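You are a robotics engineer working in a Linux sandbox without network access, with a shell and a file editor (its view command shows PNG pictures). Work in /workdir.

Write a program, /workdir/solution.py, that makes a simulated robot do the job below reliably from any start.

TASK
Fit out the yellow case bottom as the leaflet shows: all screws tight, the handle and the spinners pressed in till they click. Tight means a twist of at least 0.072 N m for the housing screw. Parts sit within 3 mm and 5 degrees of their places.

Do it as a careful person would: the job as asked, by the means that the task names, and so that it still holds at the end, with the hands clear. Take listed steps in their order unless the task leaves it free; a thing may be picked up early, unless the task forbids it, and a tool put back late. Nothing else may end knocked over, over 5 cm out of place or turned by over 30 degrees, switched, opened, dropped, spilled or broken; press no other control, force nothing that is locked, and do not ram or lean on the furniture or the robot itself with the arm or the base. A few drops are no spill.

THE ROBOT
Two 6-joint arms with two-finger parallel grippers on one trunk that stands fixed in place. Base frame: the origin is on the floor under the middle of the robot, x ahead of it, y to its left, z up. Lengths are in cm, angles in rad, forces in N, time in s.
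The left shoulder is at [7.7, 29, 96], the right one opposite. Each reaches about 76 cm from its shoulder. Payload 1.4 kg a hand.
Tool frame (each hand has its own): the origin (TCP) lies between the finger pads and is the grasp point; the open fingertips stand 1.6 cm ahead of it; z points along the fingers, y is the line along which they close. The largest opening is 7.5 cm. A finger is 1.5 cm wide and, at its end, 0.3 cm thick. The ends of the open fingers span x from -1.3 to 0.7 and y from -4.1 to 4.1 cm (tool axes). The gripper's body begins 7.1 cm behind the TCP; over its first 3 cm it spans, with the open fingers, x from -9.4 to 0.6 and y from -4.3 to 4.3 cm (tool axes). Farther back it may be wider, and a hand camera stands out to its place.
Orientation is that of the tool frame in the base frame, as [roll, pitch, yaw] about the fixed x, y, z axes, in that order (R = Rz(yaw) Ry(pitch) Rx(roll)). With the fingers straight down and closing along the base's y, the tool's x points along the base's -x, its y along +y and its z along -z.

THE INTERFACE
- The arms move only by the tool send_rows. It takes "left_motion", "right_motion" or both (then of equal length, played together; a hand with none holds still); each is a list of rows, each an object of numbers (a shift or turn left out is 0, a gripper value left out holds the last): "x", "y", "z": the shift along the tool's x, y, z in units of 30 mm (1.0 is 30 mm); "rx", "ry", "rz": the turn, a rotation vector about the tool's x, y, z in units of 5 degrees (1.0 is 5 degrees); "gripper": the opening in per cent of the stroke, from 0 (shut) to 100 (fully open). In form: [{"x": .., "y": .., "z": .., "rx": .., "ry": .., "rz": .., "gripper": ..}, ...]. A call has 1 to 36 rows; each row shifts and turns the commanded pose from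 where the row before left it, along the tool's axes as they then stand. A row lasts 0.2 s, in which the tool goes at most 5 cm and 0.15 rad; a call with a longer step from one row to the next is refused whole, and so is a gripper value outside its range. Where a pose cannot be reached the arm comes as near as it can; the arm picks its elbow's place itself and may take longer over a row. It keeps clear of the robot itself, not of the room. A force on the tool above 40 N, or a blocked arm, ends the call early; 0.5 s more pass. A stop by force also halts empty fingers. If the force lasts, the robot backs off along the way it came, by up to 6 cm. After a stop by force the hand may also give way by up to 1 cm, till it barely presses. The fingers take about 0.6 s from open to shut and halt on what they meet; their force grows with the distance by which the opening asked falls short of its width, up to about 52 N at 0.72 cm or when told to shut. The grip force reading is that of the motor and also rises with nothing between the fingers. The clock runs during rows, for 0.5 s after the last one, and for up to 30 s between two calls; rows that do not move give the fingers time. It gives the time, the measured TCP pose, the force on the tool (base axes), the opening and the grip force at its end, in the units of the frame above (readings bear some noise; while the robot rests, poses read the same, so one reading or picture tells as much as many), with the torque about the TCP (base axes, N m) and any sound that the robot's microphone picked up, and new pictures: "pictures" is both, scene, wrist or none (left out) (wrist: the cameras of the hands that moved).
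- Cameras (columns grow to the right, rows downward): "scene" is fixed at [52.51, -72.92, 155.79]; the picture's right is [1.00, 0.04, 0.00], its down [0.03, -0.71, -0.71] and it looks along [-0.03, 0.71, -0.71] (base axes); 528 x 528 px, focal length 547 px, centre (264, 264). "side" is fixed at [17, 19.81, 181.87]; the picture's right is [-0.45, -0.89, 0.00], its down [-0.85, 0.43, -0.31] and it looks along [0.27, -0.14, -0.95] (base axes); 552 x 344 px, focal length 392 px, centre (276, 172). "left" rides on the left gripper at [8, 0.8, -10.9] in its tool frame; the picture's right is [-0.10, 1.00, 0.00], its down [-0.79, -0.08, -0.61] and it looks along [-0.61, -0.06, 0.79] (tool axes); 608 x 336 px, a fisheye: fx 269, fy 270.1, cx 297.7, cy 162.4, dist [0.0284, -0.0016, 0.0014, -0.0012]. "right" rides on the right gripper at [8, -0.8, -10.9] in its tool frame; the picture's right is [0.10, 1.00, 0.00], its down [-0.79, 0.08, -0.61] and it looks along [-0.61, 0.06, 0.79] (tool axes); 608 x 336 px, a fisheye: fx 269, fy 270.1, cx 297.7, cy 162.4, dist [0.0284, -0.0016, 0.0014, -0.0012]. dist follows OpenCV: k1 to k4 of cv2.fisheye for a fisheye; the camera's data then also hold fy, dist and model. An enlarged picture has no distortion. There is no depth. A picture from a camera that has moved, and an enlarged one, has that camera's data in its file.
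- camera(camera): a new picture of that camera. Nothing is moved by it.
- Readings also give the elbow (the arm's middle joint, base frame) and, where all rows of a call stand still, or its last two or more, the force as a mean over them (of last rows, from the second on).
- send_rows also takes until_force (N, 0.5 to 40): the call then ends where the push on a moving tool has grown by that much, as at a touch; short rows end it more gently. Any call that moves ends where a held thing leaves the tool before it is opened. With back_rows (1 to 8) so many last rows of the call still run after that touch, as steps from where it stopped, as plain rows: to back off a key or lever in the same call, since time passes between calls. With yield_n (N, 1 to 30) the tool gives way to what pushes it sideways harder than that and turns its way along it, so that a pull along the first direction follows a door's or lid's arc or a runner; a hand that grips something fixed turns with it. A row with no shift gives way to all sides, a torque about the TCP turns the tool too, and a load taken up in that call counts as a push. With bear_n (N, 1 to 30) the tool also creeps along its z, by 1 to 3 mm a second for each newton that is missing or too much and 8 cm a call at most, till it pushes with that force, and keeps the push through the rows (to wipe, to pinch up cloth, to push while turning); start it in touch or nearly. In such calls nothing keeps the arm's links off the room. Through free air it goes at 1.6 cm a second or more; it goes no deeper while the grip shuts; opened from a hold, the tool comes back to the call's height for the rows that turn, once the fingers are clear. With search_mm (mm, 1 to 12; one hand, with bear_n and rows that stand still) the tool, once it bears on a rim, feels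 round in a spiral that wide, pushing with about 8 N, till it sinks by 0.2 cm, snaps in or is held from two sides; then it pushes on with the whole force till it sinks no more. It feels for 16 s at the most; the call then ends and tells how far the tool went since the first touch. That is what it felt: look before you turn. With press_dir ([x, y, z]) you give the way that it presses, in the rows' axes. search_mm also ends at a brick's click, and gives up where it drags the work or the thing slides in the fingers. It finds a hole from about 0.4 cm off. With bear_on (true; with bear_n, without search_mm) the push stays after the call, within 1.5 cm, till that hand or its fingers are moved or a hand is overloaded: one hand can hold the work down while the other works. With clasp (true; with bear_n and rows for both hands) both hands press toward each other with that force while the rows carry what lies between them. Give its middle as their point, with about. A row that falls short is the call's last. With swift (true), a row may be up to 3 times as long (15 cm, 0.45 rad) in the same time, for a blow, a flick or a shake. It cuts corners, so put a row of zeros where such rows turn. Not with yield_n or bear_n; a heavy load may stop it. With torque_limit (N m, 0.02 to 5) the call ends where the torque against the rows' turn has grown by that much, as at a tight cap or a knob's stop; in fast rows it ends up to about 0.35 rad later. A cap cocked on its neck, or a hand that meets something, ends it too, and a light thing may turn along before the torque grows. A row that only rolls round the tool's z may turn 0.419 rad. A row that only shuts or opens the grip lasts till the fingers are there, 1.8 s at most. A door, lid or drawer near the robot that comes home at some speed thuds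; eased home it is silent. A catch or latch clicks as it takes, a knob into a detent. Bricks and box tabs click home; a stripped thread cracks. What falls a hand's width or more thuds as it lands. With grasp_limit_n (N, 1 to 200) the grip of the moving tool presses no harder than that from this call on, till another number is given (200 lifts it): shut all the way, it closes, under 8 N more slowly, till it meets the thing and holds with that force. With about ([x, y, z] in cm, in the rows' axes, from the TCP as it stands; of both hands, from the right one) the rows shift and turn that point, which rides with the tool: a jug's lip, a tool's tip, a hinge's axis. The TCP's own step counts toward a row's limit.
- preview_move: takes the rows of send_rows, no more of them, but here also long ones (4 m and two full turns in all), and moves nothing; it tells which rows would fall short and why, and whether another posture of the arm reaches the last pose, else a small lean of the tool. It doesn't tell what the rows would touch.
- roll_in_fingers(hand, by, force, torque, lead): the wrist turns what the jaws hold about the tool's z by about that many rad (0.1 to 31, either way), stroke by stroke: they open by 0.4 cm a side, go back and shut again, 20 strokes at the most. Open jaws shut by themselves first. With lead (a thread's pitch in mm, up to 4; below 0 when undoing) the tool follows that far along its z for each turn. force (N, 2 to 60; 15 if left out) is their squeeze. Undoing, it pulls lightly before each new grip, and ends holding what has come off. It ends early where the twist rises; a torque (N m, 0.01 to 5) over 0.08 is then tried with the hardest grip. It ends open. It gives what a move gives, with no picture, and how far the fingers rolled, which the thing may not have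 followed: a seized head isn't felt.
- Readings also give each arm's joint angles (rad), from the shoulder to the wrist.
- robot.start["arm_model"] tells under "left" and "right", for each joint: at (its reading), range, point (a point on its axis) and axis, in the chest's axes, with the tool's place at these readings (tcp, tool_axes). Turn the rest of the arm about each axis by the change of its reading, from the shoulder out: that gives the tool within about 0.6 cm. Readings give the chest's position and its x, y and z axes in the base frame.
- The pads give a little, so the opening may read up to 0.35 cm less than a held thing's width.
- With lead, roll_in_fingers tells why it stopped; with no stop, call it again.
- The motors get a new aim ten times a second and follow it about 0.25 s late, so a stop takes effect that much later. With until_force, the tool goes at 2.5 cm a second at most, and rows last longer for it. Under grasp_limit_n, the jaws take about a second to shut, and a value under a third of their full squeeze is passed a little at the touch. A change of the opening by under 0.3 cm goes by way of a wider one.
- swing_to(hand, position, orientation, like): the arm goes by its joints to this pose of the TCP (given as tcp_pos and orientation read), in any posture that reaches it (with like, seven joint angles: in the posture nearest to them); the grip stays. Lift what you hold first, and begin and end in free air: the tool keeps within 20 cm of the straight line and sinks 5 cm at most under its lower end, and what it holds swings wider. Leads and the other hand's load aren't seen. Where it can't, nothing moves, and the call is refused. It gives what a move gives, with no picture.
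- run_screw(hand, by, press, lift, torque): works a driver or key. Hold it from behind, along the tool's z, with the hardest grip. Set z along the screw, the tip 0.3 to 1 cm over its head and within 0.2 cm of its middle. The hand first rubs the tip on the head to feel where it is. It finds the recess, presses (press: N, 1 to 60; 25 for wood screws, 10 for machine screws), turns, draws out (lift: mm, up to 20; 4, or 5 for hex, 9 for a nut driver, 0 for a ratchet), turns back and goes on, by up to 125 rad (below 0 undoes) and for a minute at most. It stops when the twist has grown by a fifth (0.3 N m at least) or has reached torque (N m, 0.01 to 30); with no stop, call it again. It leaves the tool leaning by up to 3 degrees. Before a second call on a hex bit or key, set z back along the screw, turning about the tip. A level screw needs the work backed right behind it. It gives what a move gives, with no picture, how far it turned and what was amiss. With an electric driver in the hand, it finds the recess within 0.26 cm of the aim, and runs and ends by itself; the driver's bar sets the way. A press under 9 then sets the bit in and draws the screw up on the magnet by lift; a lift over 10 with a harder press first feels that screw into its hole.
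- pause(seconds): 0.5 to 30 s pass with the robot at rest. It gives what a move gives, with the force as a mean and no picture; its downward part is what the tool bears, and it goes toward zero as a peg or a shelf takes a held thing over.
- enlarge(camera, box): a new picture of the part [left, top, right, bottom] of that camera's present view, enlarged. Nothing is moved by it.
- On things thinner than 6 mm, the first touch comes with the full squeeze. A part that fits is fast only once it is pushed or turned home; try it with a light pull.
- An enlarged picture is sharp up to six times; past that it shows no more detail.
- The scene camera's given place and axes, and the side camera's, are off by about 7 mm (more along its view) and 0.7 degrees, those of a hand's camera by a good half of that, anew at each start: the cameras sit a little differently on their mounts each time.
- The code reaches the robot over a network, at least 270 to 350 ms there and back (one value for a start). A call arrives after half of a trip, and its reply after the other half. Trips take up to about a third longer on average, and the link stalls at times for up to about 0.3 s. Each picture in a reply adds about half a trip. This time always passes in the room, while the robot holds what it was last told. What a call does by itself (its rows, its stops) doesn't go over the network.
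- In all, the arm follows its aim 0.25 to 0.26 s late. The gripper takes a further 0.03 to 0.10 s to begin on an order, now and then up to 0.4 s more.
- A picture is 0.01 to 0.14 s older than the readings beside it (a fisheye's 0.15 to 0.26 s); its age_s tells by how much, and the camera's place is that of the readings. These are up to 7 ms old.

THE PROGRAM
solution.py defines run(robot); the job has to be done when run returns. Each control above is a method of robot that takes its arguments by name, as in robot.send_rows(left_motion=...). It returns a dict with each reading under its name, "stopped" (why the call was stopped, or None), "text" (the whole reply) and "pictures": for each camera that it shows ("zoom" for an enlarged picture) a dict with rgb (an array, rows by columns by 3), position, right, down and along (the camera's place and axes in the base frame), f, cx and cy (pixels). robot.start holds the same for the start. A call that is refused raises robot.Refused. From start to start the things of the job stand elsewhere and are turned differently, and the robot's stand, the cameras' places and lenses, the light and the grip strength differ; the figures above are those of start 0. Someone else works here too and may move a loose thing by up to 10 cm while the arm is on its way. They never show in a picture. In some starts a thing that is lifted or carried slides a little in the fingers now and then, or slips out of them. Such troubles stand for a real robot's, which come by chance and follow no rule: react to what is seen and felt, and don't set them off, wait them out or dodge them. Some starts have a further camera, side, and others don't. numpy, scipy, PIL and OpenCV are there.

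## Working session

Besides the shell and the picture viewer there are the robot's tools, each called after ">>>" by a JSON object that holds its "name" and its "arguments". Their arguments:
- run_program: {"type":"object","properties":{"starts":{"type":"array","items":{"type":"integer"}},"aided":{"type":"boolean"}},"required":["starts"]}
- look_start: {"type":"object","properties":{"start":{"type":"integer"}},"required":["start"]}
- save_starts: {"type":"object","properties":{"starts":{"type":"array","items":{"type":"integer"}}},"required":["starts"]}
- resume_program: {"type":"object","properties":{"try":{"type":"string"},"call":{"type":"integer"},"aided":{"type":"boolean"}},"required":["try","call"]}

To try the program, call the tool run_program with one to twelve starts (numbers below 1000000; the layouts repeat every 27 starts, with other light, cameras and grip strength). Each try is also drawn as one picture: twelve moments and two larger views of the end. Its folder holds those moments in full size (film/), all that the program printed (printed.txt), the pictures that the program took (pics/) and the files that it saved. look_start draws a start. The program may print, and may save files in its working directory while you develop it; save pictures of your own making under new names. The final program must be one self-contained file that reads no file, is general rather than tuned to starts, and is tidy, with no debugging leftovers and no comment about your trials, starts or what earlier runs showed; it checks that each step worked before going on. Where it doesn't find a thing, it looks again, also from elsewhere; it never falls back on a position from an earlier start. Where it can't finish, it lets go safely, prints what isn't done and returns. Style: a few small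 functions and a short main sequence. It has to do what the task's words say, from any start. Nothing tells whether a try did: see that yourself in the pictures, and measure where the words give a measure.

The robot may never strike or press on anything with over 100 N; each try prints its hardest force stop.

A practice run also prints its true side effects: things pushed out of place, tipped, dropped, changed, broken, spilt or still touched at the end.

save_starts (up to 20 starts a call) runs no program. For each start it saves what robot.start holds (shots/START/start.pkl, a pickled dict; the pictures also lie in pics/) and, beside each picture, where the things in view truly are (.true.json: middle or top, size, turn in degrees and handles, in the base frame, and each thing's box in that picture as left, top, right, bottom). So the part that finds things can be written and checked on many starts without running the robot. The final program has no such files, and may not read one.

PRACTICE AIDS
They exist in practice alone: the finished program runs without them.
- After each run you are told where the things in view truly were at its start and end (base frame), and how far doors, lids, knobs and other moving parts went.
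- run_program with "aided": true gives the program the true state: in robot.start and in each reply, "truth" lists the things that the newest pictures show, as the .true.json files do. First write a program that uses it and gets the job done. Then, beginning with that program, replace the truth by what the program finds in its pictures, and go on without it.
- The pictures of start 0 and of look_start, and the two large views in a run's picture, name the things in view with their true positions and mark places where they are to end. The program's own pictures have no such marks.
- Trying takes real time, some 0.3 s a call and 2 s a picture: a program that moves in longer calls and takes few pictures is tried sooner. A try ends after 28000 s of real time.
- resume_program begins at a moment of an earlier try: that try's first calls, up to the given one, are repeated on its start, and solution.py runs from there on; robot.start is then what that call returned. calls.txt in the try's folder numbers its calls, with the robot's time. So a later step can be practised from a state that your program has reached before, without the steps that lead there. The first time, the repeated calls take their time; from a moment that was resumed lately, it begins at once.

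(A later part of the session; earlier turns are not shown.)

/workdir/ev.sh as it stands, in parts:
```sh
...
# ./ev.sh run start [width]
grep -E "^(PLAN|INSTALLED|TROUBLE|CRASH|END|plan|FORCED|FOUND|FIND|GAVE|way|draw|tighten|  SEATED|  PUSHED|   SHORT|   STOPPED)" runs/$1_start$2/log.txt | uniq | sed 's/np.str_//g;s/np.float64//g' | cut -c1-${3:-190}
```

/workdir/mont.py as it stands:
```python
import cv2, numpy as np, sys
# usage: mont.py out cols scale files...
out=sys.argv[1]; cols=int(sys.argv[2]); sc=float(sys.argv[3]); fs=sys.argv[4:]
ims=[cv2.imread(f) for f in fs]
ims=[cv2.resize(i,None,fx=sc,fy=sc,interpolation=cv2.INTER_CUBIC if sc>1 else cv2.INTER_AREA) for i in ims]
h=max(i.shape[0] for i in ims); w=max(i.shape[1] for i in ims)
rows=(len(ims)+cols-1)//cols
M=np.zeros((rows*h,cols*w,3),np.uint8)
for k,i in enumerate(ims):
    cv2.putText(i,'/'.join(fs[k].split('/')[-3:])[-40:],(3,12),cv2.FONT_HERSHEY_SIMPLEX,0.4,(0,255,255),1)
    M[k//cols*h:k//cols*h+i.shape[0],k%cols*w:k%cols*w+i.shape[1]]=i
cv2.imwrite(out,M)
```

```bash
cd /workdir && n=$(grep -n "^tighten right tilt 23.9" runs/037_start59/log.txt | head -1 | cut -d: -f1); sed -n "$((n-6)),$((n+70))p" runs/037_start59/log.txt | grep -v "stops so far: 1, the hardest at 40 N'\]$" | cut -c1-260; head -c 600 runs/037_start59/calls.txt
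```

```text
    lift [ 0.16  0.19  0.07  0.17 -0.28  0.07] F [0.7 0.1 0.6] w 1.66
   TRUTH case bottom [56.2, 2.3, 76.6] -90.0 0 [74.0, 79.2]
   TRUTH housing screw [50.0, -7.1, 79.4] -72.0 0 [78.6, 80.2]
CHECKPOINT finish1116 call 1116 t 2796.7
tighten right tilt 23.99999999999999 [130.  10.]
   fit358 CASE t=2808 m=0.85 d [ 0.1  -0.02  0.    0.03  0.27  0.18] sd [0.02 0.01 0.02] 0.2s
   fit359 HOUSING t=2808 m=0.53 d [-0.1   0.05 -0.03  0.13 -0.13  0.11] sd [0.01 0.01 0.02] 1.0s
   fit360 SCREW t=2808 m=0.53 d [ 0.04  0.03 -0.26 -1.54 -1.43 -0.02] sd [0.03 0.03 0.04] 0.6s
  screw gap 0.41 turned 0.00 hard 0.00 hole in tool [1.86 0.15 4.57] creep [-0.   -0.04  0.01  0.6 ]
    glide [ 0.15 -0.08 -0.17 -0.07  0.28  0.12] q2 0.76 F [ 0.4  0.1 -0.4]
    glide [-0.38 -0.21 -0.43 -0.17  0.74  0.14] q2 0.81 F [-1.  -0.1  0.3]
    glide [-0.27 -0.07 -0.13 -0.25  0.47  0.07] q2 0.79 F [-2.4 -1.3  0.4]
    glide [-0.05  0.08 -0.28 -0.11  0.11 -0.21] q2 0.79 F [2.4 0.9 0.3]
    lower: left 0.82 -> 0.61 F [-1.9 -1.   0.4]
    lower: left 0.61 -> 0.03 F [-3.5 -1.6  0.1]
    turn t2833 [-0.07  0.13 -0.08 -0.13 -0.25  0.22] F [-2.7 -1.3  3.8] w 0.77 q2 1.48 43.7
    back t2839 miss [-0.01 -0.17  0.22] bias [-0.   -0.07  0.  ] F [1.2 0.3 2.6] q2 0.84
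    turn t2844 [-0.22  0.05 -0.05 -0.1   0.3   0.5 ] F [-1.9 -0.9  3. ] w 0.83 q2 1.46 17.4
   SHORT [('right hand out of reach, approached as far as the arm can', "row 1 (row 1: the arm can't take that pose from this posture; short by 0.0 cm and 0.07 rad)")] [0.51 0.76 1.46 0.49 1.68 0.3 ] [ 0.43  1.1   0.86  1.29  1.15 -1.87]
TROUBLE the right arm fell short
CHECKPOINT trouble1131 call 1131 t 2846.9
CHECKPOINT finish1131 call 1131 t 2846.9
tighten right tilt 17.999999999999986 [135.  15.]
   fit361 CASE t=2856 m=0.81 d [0.06 0.04 0.   0.05 0.35 0.08] sd [0.02 0.01 0.02] 0.2s
   fit362 HOUSING t=2856 m=0.60 d [-0.05 -0.05 -0.02  0.25 -0.3   0.04] sd [0.01 0.01 0.02] 1.0s
   fit363 SCREW t=2856 m=0.66 d [ 0.05  0.06 -0.01 -3.1  -2.13 -0.02] sd [0.03 0.03 0.05] 0.1s
  screw gap 0.40 turned 0.00 hard 0.00 hole in tool [1.43 0.17 4.61] creep [ 0.13 -0.07  0.01  0.01]
    glide [-0.03 -0.05 -0.02 -0.07  0.21 -0.13] q2 0.83 F [-0.7 -0.6 -1.3]
    lower: left 1.08 -> 0.42 F [ 1.8  0.6 -0.5]
    lower: left 0.42 -> 0.16 F [1.5 0.8 0. ]
    lower: left 0.16 -> 0.00 F [-3.2 -0.6  1.5]
    turn t2873 [-0.02  0.28 -0.02  0.17 -0.51  0.79] F [2.2 2.  4.3] w 0.77 q2 1.34 41.4
   SHORT [('right hand out of reach, approached as far as the arm can', "row 1 (row 1: the arm can't take that pose from this posture; short by 0.0 cm and 0.087 rad)")] [0.48 0.82 1.34 0.61 1.59 0.21] [ 0.47  1.07  0.9   1.26  1.26 -1.91]
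TROUBLE the right arm fell short
CHECKPOINT trouble1142 call 1142 t 2875.5
CHECKPOINT finish1142 call 1142 t 2875.5
tighten right tilt 15.000000000000018 [135.  15.]
   MOVED since reading 0.12 0.18
   fit364 CASE t=2884 m=0.73 d [-0.14  0.02  0.01  0.05  0.33  0.05] sd [0.02 0.01 0.02] 0.2s
   fit365 HOUSING t=2884 m=0.61 d [ 0.   -0.05 -0.02  0.23 -0.29  0.07] sd [0.01 0.01 0.02] 0.2s
   fit366 SCREW t=2884 m=0.69 d [ 0.02  0.03  0.03 -3.31 -2.08 -0.03] sd [0.03 0.03 0.05] 0.1s
  screw gap 0.43 turned 0.00 hard 0.00 hole in tool [0.95 0.24 4.64] creep [-0.08  0.02  0.01  0.07]
    glide [-0.21 -0.03 -0.19 -0.06  0.24 -0.03] q2 0.91 F [-0.1 -0.7 -0.7]
    glide [-0.02  0.01 -0.39 -0.17  0.44  0.15] q2 0.88 F [ 1.7  1.4 -0.3]
    lower: left 0.71 -> 0.50 F [-0.2 -1.1  0.6]
    lower: left 0.50 -> -0.02 F [-3.4 -1.   0.7]
1 0.3 s camera
2 3.6 s send_rows
3 6.0 s send_rows
4 7.2 s swing_to
5 8.7 s send_rows
6 10.4 s swing_to
7 11.9 s send_rows
8 12.3 s camera
9 15.6 s send_rows
10 16.0 s camera
11 20.0 s send_rows
12 20.4 s camera
13 23.6 s send_rows
14 24.1 s camera
15 27.6 s send_rows
16 28.0 s camera
17 32.0 s send_rows
18 32.4 s camera
19 34.9 s send_rows
20 39.6 s send_rows
21 40.7 s swing_to
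22 42.2 s send_rows
23 43.9 s swing_to
24 45.4 s send_rows
25 45.9 s camera
26 49.4 s send_rows
27 49.8 s camera
28 54.2 s send_rows
29 54.6 s camera
30 58.3 s send_rows
31 58.7 s camera
32 65.1 s send_rows
33 65.5 s c
```

```bash
cd /workdir && awk '/^INSTALL spinner/{n++} n>=3' runs/037_start69/log.txt | grep -vE "TEXT|glide|lower:|CHECKPOINT|MOVED" | grep -vE "^   fit[0-9]+ (SPINNER|x|SPINNER_RACK|BUSH_RACK|SCREW_RACK|DRIVER) " | sed 's/np.float64//g;s/np.str_//g' | cut -c1-190 | head -150
```

```text
INSTALL spinner t 4870.6
plan spinner [ 64.3  -35.93  76.35] -> [ 48.61 -15.75  81.72] bush  right Hold tilt 33 tool z [ 0.54 -0.01 -0.84] [ 0.18  0.52 -0.84] incline 0.03 cost 4.32
   at part [-0.05  0.04 -0.05  0.12  0.85  0.11]
   closed 4.9 [0.12 0.05 0.34 0.1  0.62 0.16] 45.2
    lift [-0.16 -0.11 -0.65  0.05  0.62 -0.17] F [ 3.  -1.1 -0.9] w 4.9
    held spinner change [-0.    0.01 -0.03  0.07 -0.14  0.09] w 4.9
   STOPPED 4912.1 stopped in row 7 (right hand): the held thing left the tool; the commanded pose is now the measured one
TROUBLE stopped in row 7 (right hand): the held thing left the tool; the commanded pose is now the measured one
    lift [-0.7   0.01 -0.45  0.03 -0.97 -0.49] F [-3.8  1.  -1. ] w 6.47
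FIND spinner [ 63.97 -34.63  75.04]
   TRUTH case bottom [55.0, -1.1, 76.6] -91.0 0 [74.0, 79.2]
   TRUTH twin spinner [50.0, 13.0, 83.6] 38.0 0 [79.6, 87.5]
   TRUTH twin spinner [62.6, 11.7, 83.6] -18.0 0 [79.6, 87.5]
   TRUTH twin spinner [65.3, -26.6, 78.3] -92.0 2 [74.3, 82.4]
   candidate 1.70 1.69 [ 67.84 -36.31  78.44] lean 90
   candidate 1.60 1.58 [ 67.71 -35.98  78.42] lean 89
   candidate 1.35 1.33 [ 60.24 -37.09  78.5 ] lean 91
   candidate 1.34 1.31 [ 60.24 -37.21  78.5 ] lean 90
   candidate 1.29 1.25 [ 63.54 -33.77  78.43] lean 90
   candidate 1.21 1.21 [ 62.6  -41.29  78.52] lean 90
FOUND 3.38 [ 67.84 -36.31  78.38] lean 90 by spinner rack
plan spinner [ 67.84 -36.31  78.38] -> [ 48.61 -15.75  81.72] bush  right AnyHold tilt -48 tool z [ 0.66 -0.05 -0.75] [ 0.49 -0.55 -0.67] incline -0.01 cost 6.75
   at part [-0.24 -0.05 -0.09  0.24  1.32 -0.1 ]
   closed 4.88 [-0.16 -0.05  0.04  0.24  1.2  -0.1 ] 46.0
    lift [-0.26  0.03 -0.63  0.11  1.02 -0.08] F [ 3.1 -1.  -1.5] w 4.88
    held spinner change [-0.03 -0.1  -0.03  0.19  0.18 -1.34] w 4.88
   fit781 CASE t=4998 m=0.71 d [-0.09  0.34  0.59 -0.26 -0.1   0.43] sd [0.08 0.05 0.09] 0.1s
   fit782 HOUSING t=4998 m=0.84 d [ 0.   -0.26  0.    0.13  0.07  0.6 ] sd [0.01 0.01 0.05] 0.1s
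   fit783 BUSH t=4998 m=0.00 d [0. 0. 0. 0. 0. 0.] sd [0.12 0.12 0.06] 0.1s
    held spinner change [ 0.04  0.01  0.05 -0.22 -0.3  -0.  ] w 4.88
   fit786 CASE t=5004 m=0.81 d [ 0.11 -0.2  -0.01  0.01 -0.02 -0.38] sd [0.04 0.02 0.06] 0.1s
   fit787 HOUSING t=5004 m=0.73 d [-0.01 -0.18 -0.   -0.09  0.06  0.52] sd [0.01 0.01 0.04] 0.1s
   fit788 BUSH t=5004 m=0.00 d [0. 0. 0. 0. 0. 0.] sd [0.12 0.12 0.05] 0.1s
    held spinner change [-0.    0.01 -0.01  0.12  0.01 -0.01] w 4.88
   entered? [-0.05 -0.07  0.96 -0.72  1.81  0.23] depth 1.5
   entered? [-0.05 -0.07  0.96 -0.72  1.81  0.23] depth 1.5
  STAGED spinner over seat 0.80 clicks 0
    lift [ 0.12  0.22  0.21  0.23 -0.4   0.23] F [-0.5 -0.5 -0.3] w 6.5
   TRUTH case bottom [55.0, -1.1, 76.6] -91.0 0 [74.0, 79.2]
plan spinner [ 48.55 -15.69  82.43] -> [ 61.09 -15.93  82.08] bush goal right Hold tilt 33 tool z [ 0.41  0.36 -0.84] [ 0.51  0.21 -0.83] incline -0.01 cost 2.37
   fit790 CASE t=5033 m=0.77 d [ 0.04 -0.23 -0.05 -0.08  0.02  0.02] sd [0.01 0.01 0.01] 0.2s
   fit791 HOUSING t=5033 m=0.89 d [ 0.05 -0.06 -0.01  0.08 -0.   -0.48] sd [0.02 0.03 0.03] 0.1s
   fit792 BUSH t=5033 m=0.00 d [0. 0. 0. 0. 0. 0.] sd [0.12 0.12 0.05] 0.1s
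TROUBLE the spinner isn't where it was
FIND spinner [ 48.64 -15.84  81.76]
   TRUTH case bottom [55.0, -1.1, 76.6] -91.0 0 [74.0, 79.2]
   TRUTH twin spinner [50.0, 13.0, 83.6] 38.0 0 [79.6, 87.5]
   TRUTH twin spinner [62.6, 11.7, 83.6] -18.0 0 [79.6, 87.5]
   TRUTH twin spinner [65.3, -26.6, 78.3] -92.0 3 [74.3, 82.4]
   fit794 CASE t=5038 m=0.65 d [-0.31  0.2  -0.14 -0.41  0.22  0.31] sd [0.02 0.01 0.03] 0.2s
   fit837 CASE t=5060 m=0.62 d [ 0.03  0.03  0.19  0.46 -0.14 -0.3 ] sd [0.03 0.01 0.01] 0.2s
   candidate 0.85 0.47 [ 51.1  -12.29  78.88] lean 24
   candidate 0.76 0.60 [ 47.59 -12.18  81.65] lean 96
   candidate 0.69 0.44 [ 53.25 -11.67  81.77] lean 103
   candidate 0.68 0.51 [52.52 -9.95 82.26] lean 56
   fit849 CASE t=5069 m=0.76 d [ 0.17 -0.05 -0.06  0.04  0.27  0.04] sd [0.02 0.02 0.05] 0.2s
   fit892 CASE t=5092 m=0.70 d [ 0.16 -0.16  0.09 -0.07 -0.4   0.05] sd [0.02 0.02 0.03] 0.2s
   candidate 1.08 1.23 [ 50.92 -11.21  82.63] lean 146
   candidate 0.89 1.16 [ 50.4  -11.19  79.8 ] lean 103
   candidate 0.83 1.18 [ 50.37 -11.19  79.94] lean 57
   candidate 0.72 0.44 [ 53.89 -11.78  80.37] lean 50
   candidate 0.67 0.41 [ 54.06 -11.58  80.99] lean 113
FOUND 2.31 [ 50.6  -11.21  82.03] lean 136 by case
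rake spinner [ 50.6  -11.21  82.03] cost 21.69 right way [-6.54  5.49  0.  ] 0 tool z [ 0.26  0.31 -0.91]
   fit905 CASE t=5115 m=0.92 d [-0.01  0.02  0.04 -0.08 -0.11 -0.02] sd [0.   0.02 0.01] 0.3s
    lift [ 0.17 -0.13  0.35 -0.13 -0.58 -0.23] F [ 1.8 -0.6 -0.5] w 0.0
FIND spinner [45.98 -7.34 82.06]
   TRUTH case bottom [52.1, 2.2, 76.6] -98.0 0 [74.0, 79.2]
   TRUTH twin spinner [48.9, 16.9, 83.6] 30.0 0 [79.6, 87.5]
   TRUTH twin spinner [61.3, 14.0, 83.6] -25.0 0 [79.6, 87.5]
   TRUTH twin spinner [65.3, -26.6, 78.3] -92.0 3 [74.3, 82.4]
   fit914 CASE t=5138 m=0.09 d [ 1.06  0.36 -0.25 -0.09  0.08 -1.11] sd [0.07 0.06 0.09] 1.1s
   fit944 CASE t=5157 m=0.10 d [ 0.94 -0.41  0.03 -0.01  0.04 -0.51] sd [0.03 0.06 0.07] 1.0s
   candidate 1.32 1.18 [48.64 -7.01 77.07] lean 3
   candidate 1.04 1.01 [46.61 -6.71 79.74] lean 54
   candidate 1.04 0.98 [46.68 -6.73 79.45] lean 97
   candidate 0.65 0.66 [46.97 -6.77 80.57] lean 96
FOUND 2.50 [48.71 -7.02 77.04] lean 2 by case
rake spinner [48.71 -7.02 77.04] cost inf left way [10.85  0.    0.  ] 0 tool z [ 0.  0. -1.]
rake spinner [48.71 -7.02 77.04] cost inf left way [2. 0. 0.] 0 tool z [ 0.  0. -1.]
rake spinner [48.71 -7.02 77.04] cost inf left way [2.5 0.  0. ] 0.6 tool z [ 0.  0. -1.]
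rake spinner [48.71 -7.02 77.04] cost inf left way [2.5 0.  0. ] -0.6 tool z [ 0.  0. -1.]
TROUBLE the spinner isn't where it was
FIND spinner [48.71 -7.02 77.04]
   TRUTH case bottom [52.1, 2.2, 76.6] -98.0 0 [74.0, 79.2]
   TRUTH twin spinner [48.9, 16.9, 83.6] 30.0 0 [79.6, 87.5]
   TRUTH twin spinner [61.3, 14.0, 83.6] -25.0 0 [79.6, 87.5]
   TRUTH twin spinner [65.3, -26.6, 78.3] -92.0 3 [74.3, 82.4]
   fit956 CASE t=5190 m=0.11 d [ 0.9   0.16 -0.05 -0.03 -0.04  1.77] sd [0.04 0.06 0.08] 1.3s
   fit986 CASE t=5212 m=0.11 d [ 1.1  -0.2   0.03  0.01  0.02  1.03] sd [0.05 0.06 0.1 ] 1.0s
   candidate 1.24 1.18 [46.46 -6.48 81.07] lean 120
   candidate 1.08 0.99 [46.58 -6.51 79.65] lean 99
   candidate 1.07 0.99 [46.55 -6.5  79.78] lean 53
   candidate 0.67 0.65 [52.   -2.6  80.21] lean 97
   candidate 0.67 0.67 [46.95 -6.41 80.15] lean 100
   candidate 0.67 0.68 [46.84 -6.43 80.59] lean 105
FOUND 2.42 [46.46 -6.48 80.97] lean 120 by case
rake spinner [46.46 -6.48 80.97] cost 19.77 right way [-6.13  5.15  0.  ] 0 tool z [ 0.29  0.11 -0.95]
   fit1000 CASE t=5236 m=0.16 d [-2.27 -0.29 -0.58  0.12  0.1  -2.35] sd [0.07 0.07 0.07] 1.3s
TROUBLE the case isn't where it was
FIND case [55.36 -2.7  74.09]
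   TRUTH case bottom [52.1, 2.2, 76.6] -98.0 0 [74.0, 79.2]
FOUND upright [52.42  1.07 74.04] -98.79925482491312
rake spinner [43.16 -1.65 80.93] cost 17.58 right way [-4.    6.94  0.  ] 0 tool z [ 0.27  0.15 -0.95]
   fit1001 CASE t=5274 m=0.74 d [-0.02 -0.32  0.27 -0.16  0.33 -0.27] sd [0.01 0.04 0.04] 0.2s
TROUBLE the spinner isn't where it was
FIND spinner [43.16 -1.91 81.26]
   TRUTH case bottom [52.1, 2.2, 76.6] -98.0 0 [74.0, 79.2]
   TRUTH twin spinner [48.9, 16.9, 83.6] 30.0 0 [79.6, 87.5]
   TRUTH twin spinner [61.3, 14.0, 83.6] -25.0 0 [79.6, 87.5]
   TRUTH twin spinner [65.3, -26.6, 78.3] -92.0 3 [74.3, 82.4]
   fit1010 CASE t=5282 m=0.75 d [-0.22  0.43 -0.19  0.29  0.23  0.3 ] sd [0.01 0.02 0.03] 0.3s
   fit1040 CASE t=5302 m=0.76 d [ 0.3  -0.35  0.04  0.2  -0.46 -0.25] sd [0.02 0.02 0.04] 0.1s
   candidate 1.09 1.17 [46.67 -6.72 81.72] lean 83
   candidate 0.95 1.19 [46.52 -6.68 80.54] lean 66
   candidate 0.83 1.10 [46.57 -6.7  79.92] lean 104
FOUND 2.26 [48.35 -6.97 77.24] lean 8 by case
plan spinner [48.35 -6.97 77.24] -> [ 44.28 -11.42  81.86] bush  right AnyHold tilt 24 tool z [-0.06  0.42 -0.9 ] [ 0.18  0.37 -0.91] incline 0.14 cost 7.37
   fit1051 CASE t=5320 m=0.77 d [ 0.09 -0.13  0.06 -0.01 -0.05  0.08] sd [0.01 0.02 0.01] 0.3s
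   fit1060 CASE t=5327 m=0.73 d [-0.04  0.12 -0.01  0.08  0.08  0.19] sd [0.01 0.02 0.01] 0.2s
   at part [-0.    0.07  0.21 -0.43  0.76  0.29]
   closed 5.07 [-0.1  -0.17  1.56 -1.2   0.32  0.03] 13.7
   STOPPED 5349.4 stopped in row 1 (right hand): the held thing left the tool; the commanded pose is now the measured one
TROUBLE stopped in row 1 (right hand): the held thing left the tool; the commanded pose is now the measured one
    lift [-0.2  -0.21 -0.51 -0.55  0.9  -0.  ] F [1.1 0.2 0.2] w 6.51
FIND spinner [51.46 -6.95 75.04]
   TRUTH case bottom [52.3, 2.3, 76.6] -97.0 0 [74.0, 79.2]
   TRUTH twin spinner [49.0, 17.0, 83.6] 31.0 0 [79.6, 87.5]
   TRUTH twin spinner [61.4, 14.1, 83.6] -24.0 0 [79.6, 87.5]
   TRUTH twin spinner [65.3, -26.6, 78.3] -92.0 3 [74.3, 82.4]
   fit1062 CASE t=5361 m=0.75 d [-0.14  0.35  0.15  0.43  0.43  0.37] sd [0.01 0.01 0.04] 0.2s
   fit1103 CASE t=5381 m=0.63 d [ 0.29 -0.34 -0.03 -0.39 -0.34 -0.6 ] sd [0.02 0.01 0.03] 0.2s
   candidate 1.49 1.41 [48.21 -7.29 80.98] lean 119
   candidate 1.32 1.23 [48.25 -7.29 80.06] lean 106
   candidate 1.31 1.21 [48.26 -7.28 80.01] lean 57
   candidate 0.97 0.33 [ 57.01 -12.83  81.9 ] lean 6
   candidate 0.93 0.62 [54.37 -5.58 80.46] lean 102
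   candidate 0.91 0.67 [55.1  -6.69 80.2 ] lean 101
FOUND 2.90 [48.21 -7.29 81.02] lean 119 by case
rake spinner [48.21 -7.29 81.02] cost 22.79 left way [-7.53 -2.74  0.  ] 0 tool z [ 0.23 -0.63 -0.74]
   fit1117 CASE t=5416 m=0.80 d [-0.17 -0.09  0.04 -0.2  -0.1  -0.01] sd [0.03 0.09 0.09] 0.1s
    lift [ 0.24  0.09 -0.12  0.08 -0.25  0.22] F [-0.1 -0.4  0. ] w 0.02
FIND spinner [42.75 -9.3  80.88]
   TRUTH case bottom [49.9, 1.4, 76.6] -103.0 0 [74.0, 79.2]
   TRUTH twin spinner [48.1, 16.3, 83.6] 25.0 0 [79.6, 87.5]
   TRUTH twin spinner [60.2, 12.2, 83.6] -30.0 0 [79.6, 87.5]
   TRUTH twin spinner [65.3, -26.6, 78.3] -92.0 3 [74.3, 82.4]
   TRUTH twin spinner [45.6, -7.6, 81.0] -17.0 119 [76.7, 85.3]
   fit1126 CASE t=5458 m=0.23 d [-0.29 -0.99  0.06 -0.18  0.15 -4.03] sd [0.03 0.02 0.06] 1.1s
   fit1169 CASE t=5482 m=0.32 d [ 0.46 -1.34  0.29  0.04 -0.21 -5.64] sd [0.02 0.03 0.08] 1.1s
```

View /workdir/runs/037_start69/film.png

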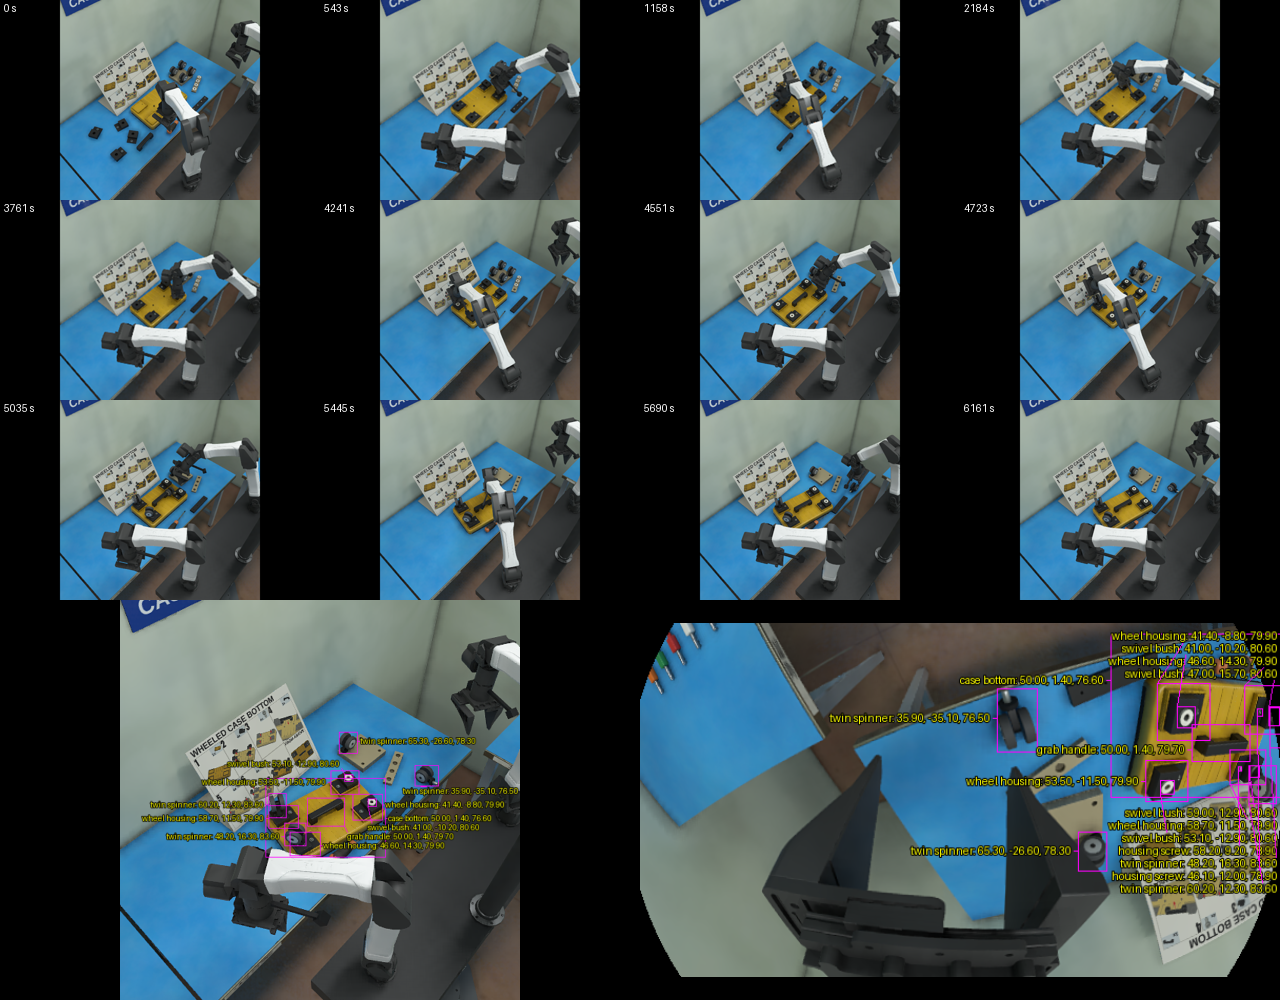

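```bash
cd /workdir && n=$(grep -n "SEATED spinner over seat 0.97" runs/037_start69/log.txt | head -1 | cut -d: -f1); sed -n "$((n-110)),$((n+2))p" runs/037_start69/log.txt | grep -vE "TEXT|glide|lower:|CHECKPOINT|MOVED" | cut -c1-170 | awk '/SPINNER t=/{c++; if(c%8)next} 1' | tail -50; R=runs/037_start69; python3 mont.py pics/m.png 3 0.9 $R/fit782.jpg $R/fit789.jpg $R/fit793.jpg $R/fit1326.jpg $R/fit1384.jpg $R/fit1444.jpg
```

```text
   fit1266 SPINNER t=5543 m=0.14 d [-0.12  0.25  0.02  5.65  4.24 -1.91] sd [0.38 0.23 0.31] 0.2s
   fit1274 SPINNER t=5543 m=0.64 d [-0.06  0.01  0.21  0.93  2.92  0.09] sd [0.03 0.02 0.1 ] 0.2s
   fit1279 CASE t=5566 m=0.72 d [-0.65  0.4   0.68  0.12  0.3   0.46] sd [0.02 0.02 0.04] 0.2s
   fit1280 DRIVER t=5566 m=0.00 d [0. 0. 0. 0. 0. 0.] sd [0.5 0.5 0.3] 0.1s
   fit1284 SPINNER t=5566 m=0.52 d [ 0.37 -0.09 -0.62  0.23  0.43 -0.01] sd [0.03 0.02 0.05] 0.2s
   candidate 1.35 1.27 [44.01 -8.23 78.09] lean 26
   candidate 1.29 1.22 [43.21 -7.97 79.82] lean 54
   candidate 1.27 1.33 [43.15 -7.95 81.  ] lean 119
   candidate 1.26 1.22 [ 50.34 -10.24  79.1 ] lean 43
   candidate 1.25 1.19 [ 50.47 -10.28  79.49] lean 97
   candidate 1.25 1.20 [43.12 -7.95 80.71] lean 67
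   fit1292 SPINNER t=5566 m=0.51 d [-0.02  0.01 -0.2  -0.88 -2.73 -0.03] sd [0.02 0.02 0.07] 0.2s
FOUND 2.62 [44.02 -8.23 78.07] lean 26 by case
plan spinner [44.02 -8.23 78.07] -> [ 52.81 -14.17  81.5 ] bush goal right Hold tilt 30 tool z [ 0.07 -0.02 -1.  ] [ 0.49  0.1  -0.86] incline -0.00 cost 2.89
   fit1294 CASE t=5585 m=0.82 d [ 0.34 -0.16  0.13  0.01  0.07 -0.31] sd [0.03 0.03 0.08] 0.1s
   fit1301 SPINNER t=5585 m=0.46 d [-0.01  0.    0.02  0.21  0.04  0.08] sd [0.02 0.01 0.05] 0.2s
   fit1303 CASE t=5592 m=0.83 d [-0.14  0.06 -0.09  0.05  0.06  0.09] sd [0.04 0.02 0.06] 0.1s
   at part [-0.37 -0.24 -0.11 -0.71  1.65 -0.15]
   closed 4.16 [ 0.03  0.09 -0.15 -0.15  0.48 -0.36] 45.5
    lift [ 0.25  0.08 -0.47  0.23 -0.2  -0.15] F [-0.3 -0.4 -0.4] w 4.16
   fit1310 SPINNER t=5618 m=0.35 d [-0.13  0.05  0.16  1.04  2.74  0.  ] sd [0.08 0.03 0.1 ] 0.1s
    held spinner change [-0.92  0.35  3.05 15.08 44.84 -0.64] w 4.16
   fit1314 CASE t=5628 m=0.00 d [0. 0. 0. 0. 0. 0.] sd [0.5 0.5 0.3] 0.1s
   fit1315 HOUSING t=5628 m=0.00 d [0. 0. 0. 0. 0. 0.] sd [0.62 0.52 0.32] 0.1s
   fit1316 BUSH t=5628 m=0.74 d [ 0.04 -0.33 -0.01 -0.   -0.01  0.01] sd [0.58 0.13 0.12] 0.1s
    held spinner change [ 0.02  0.01  0.01 -0.3  -0.22 -0.2 ] w 4.16
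   fit1319 CASE t=5634 m=0.70 d [-0.05 -0.19  0.07  0.03 -0.06 -0.48] sd [0.12 0.03 0.04] 0.7s
   fit1320 HOUSING t=5634 m=0.69 d [ 0.09  0.04 -0.   -0.09  0.05  0.14] sd [0.03 0.01 0.01] 0.1s
   fit1321 BUSH t=5634 m=0.32 d [-0.02  0.    0.01 -0.01  0.03 -0.03] sd [0.11 0.04 0.01] 0.6s
    held spinner change [ 0.    0.   -0.02  0.11 -0.27 -0.08] w 4.16
   entered? [-0.01  0.01  1.41  0.04  0.68 -0.22] depth 1.8
   entered? [-0.01  0.01  1.41  0.04  0.68 -0.22] depth 1.8
    bear (0, 0, -3) [ 0.27  0.15  0.08  0.42 -0.6  -0.19] F [0.8 0.2 1.2] w 4.16
   press 3 N: over seat 1.29 clicks 0
    bear (0, 0, -7) [ 0.29  0.16 -0.06  0.56 -0.47 -0.04] F [1.2 0.7 4.7] w 4.16
   press 7 N: over seat 1.03 clicks 0
    bear (0, 0, -7) [ 0.41  0.18  0.01  0.6  -0.76 -0.21] F [3.9 0.3 4.2] w 4.16
   press 7 N: over seat 0.85 clicks 0
    bear (0, 0, -7) [ 0.54  0.14  0.08  0.58 -0.75 -0.09] F [1.9 0.8 4.4] w 4.16
   press 7 N: over seat 0.73 clicks 0
   STOPPED 5652.4 stopped in row 5 (right hand): the arm was blocked; the commanded pose is now the measured one
    bear (0, 0, -1) [-0.1  -0.05 -0.46 -0.42  1.12  0.09] F [1.2 0.  1.6] w 4.16
   fit1323 CASE t=5654 m=0.68 d [ 0.07  0.11 -0.14 -0.01  0.04 -0.22] sd [0.07 0.02 0.03] 0.1s
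   fit1324 HOUSING t=5654 m=0.86 d [-0.15  0.03  0.02 -0.07  0.06  0.36] sd [0.02 0.01 0.01] 0.1s
   fit1325 BUSH t=5654 m=0.83 d [-0.03 -0.03  0.02 -0.02  0.04 -0.01] sd [0.09 0.03 0.02] 0.1s
    held spinner change [ 0.02 -0.    0.02 -0.17 -0.18  0.05] w 4.16
  SEATED spinner over seat 0.97 seen 1.08 clicks 0
TROUBLE the spinner doesn't go home
```

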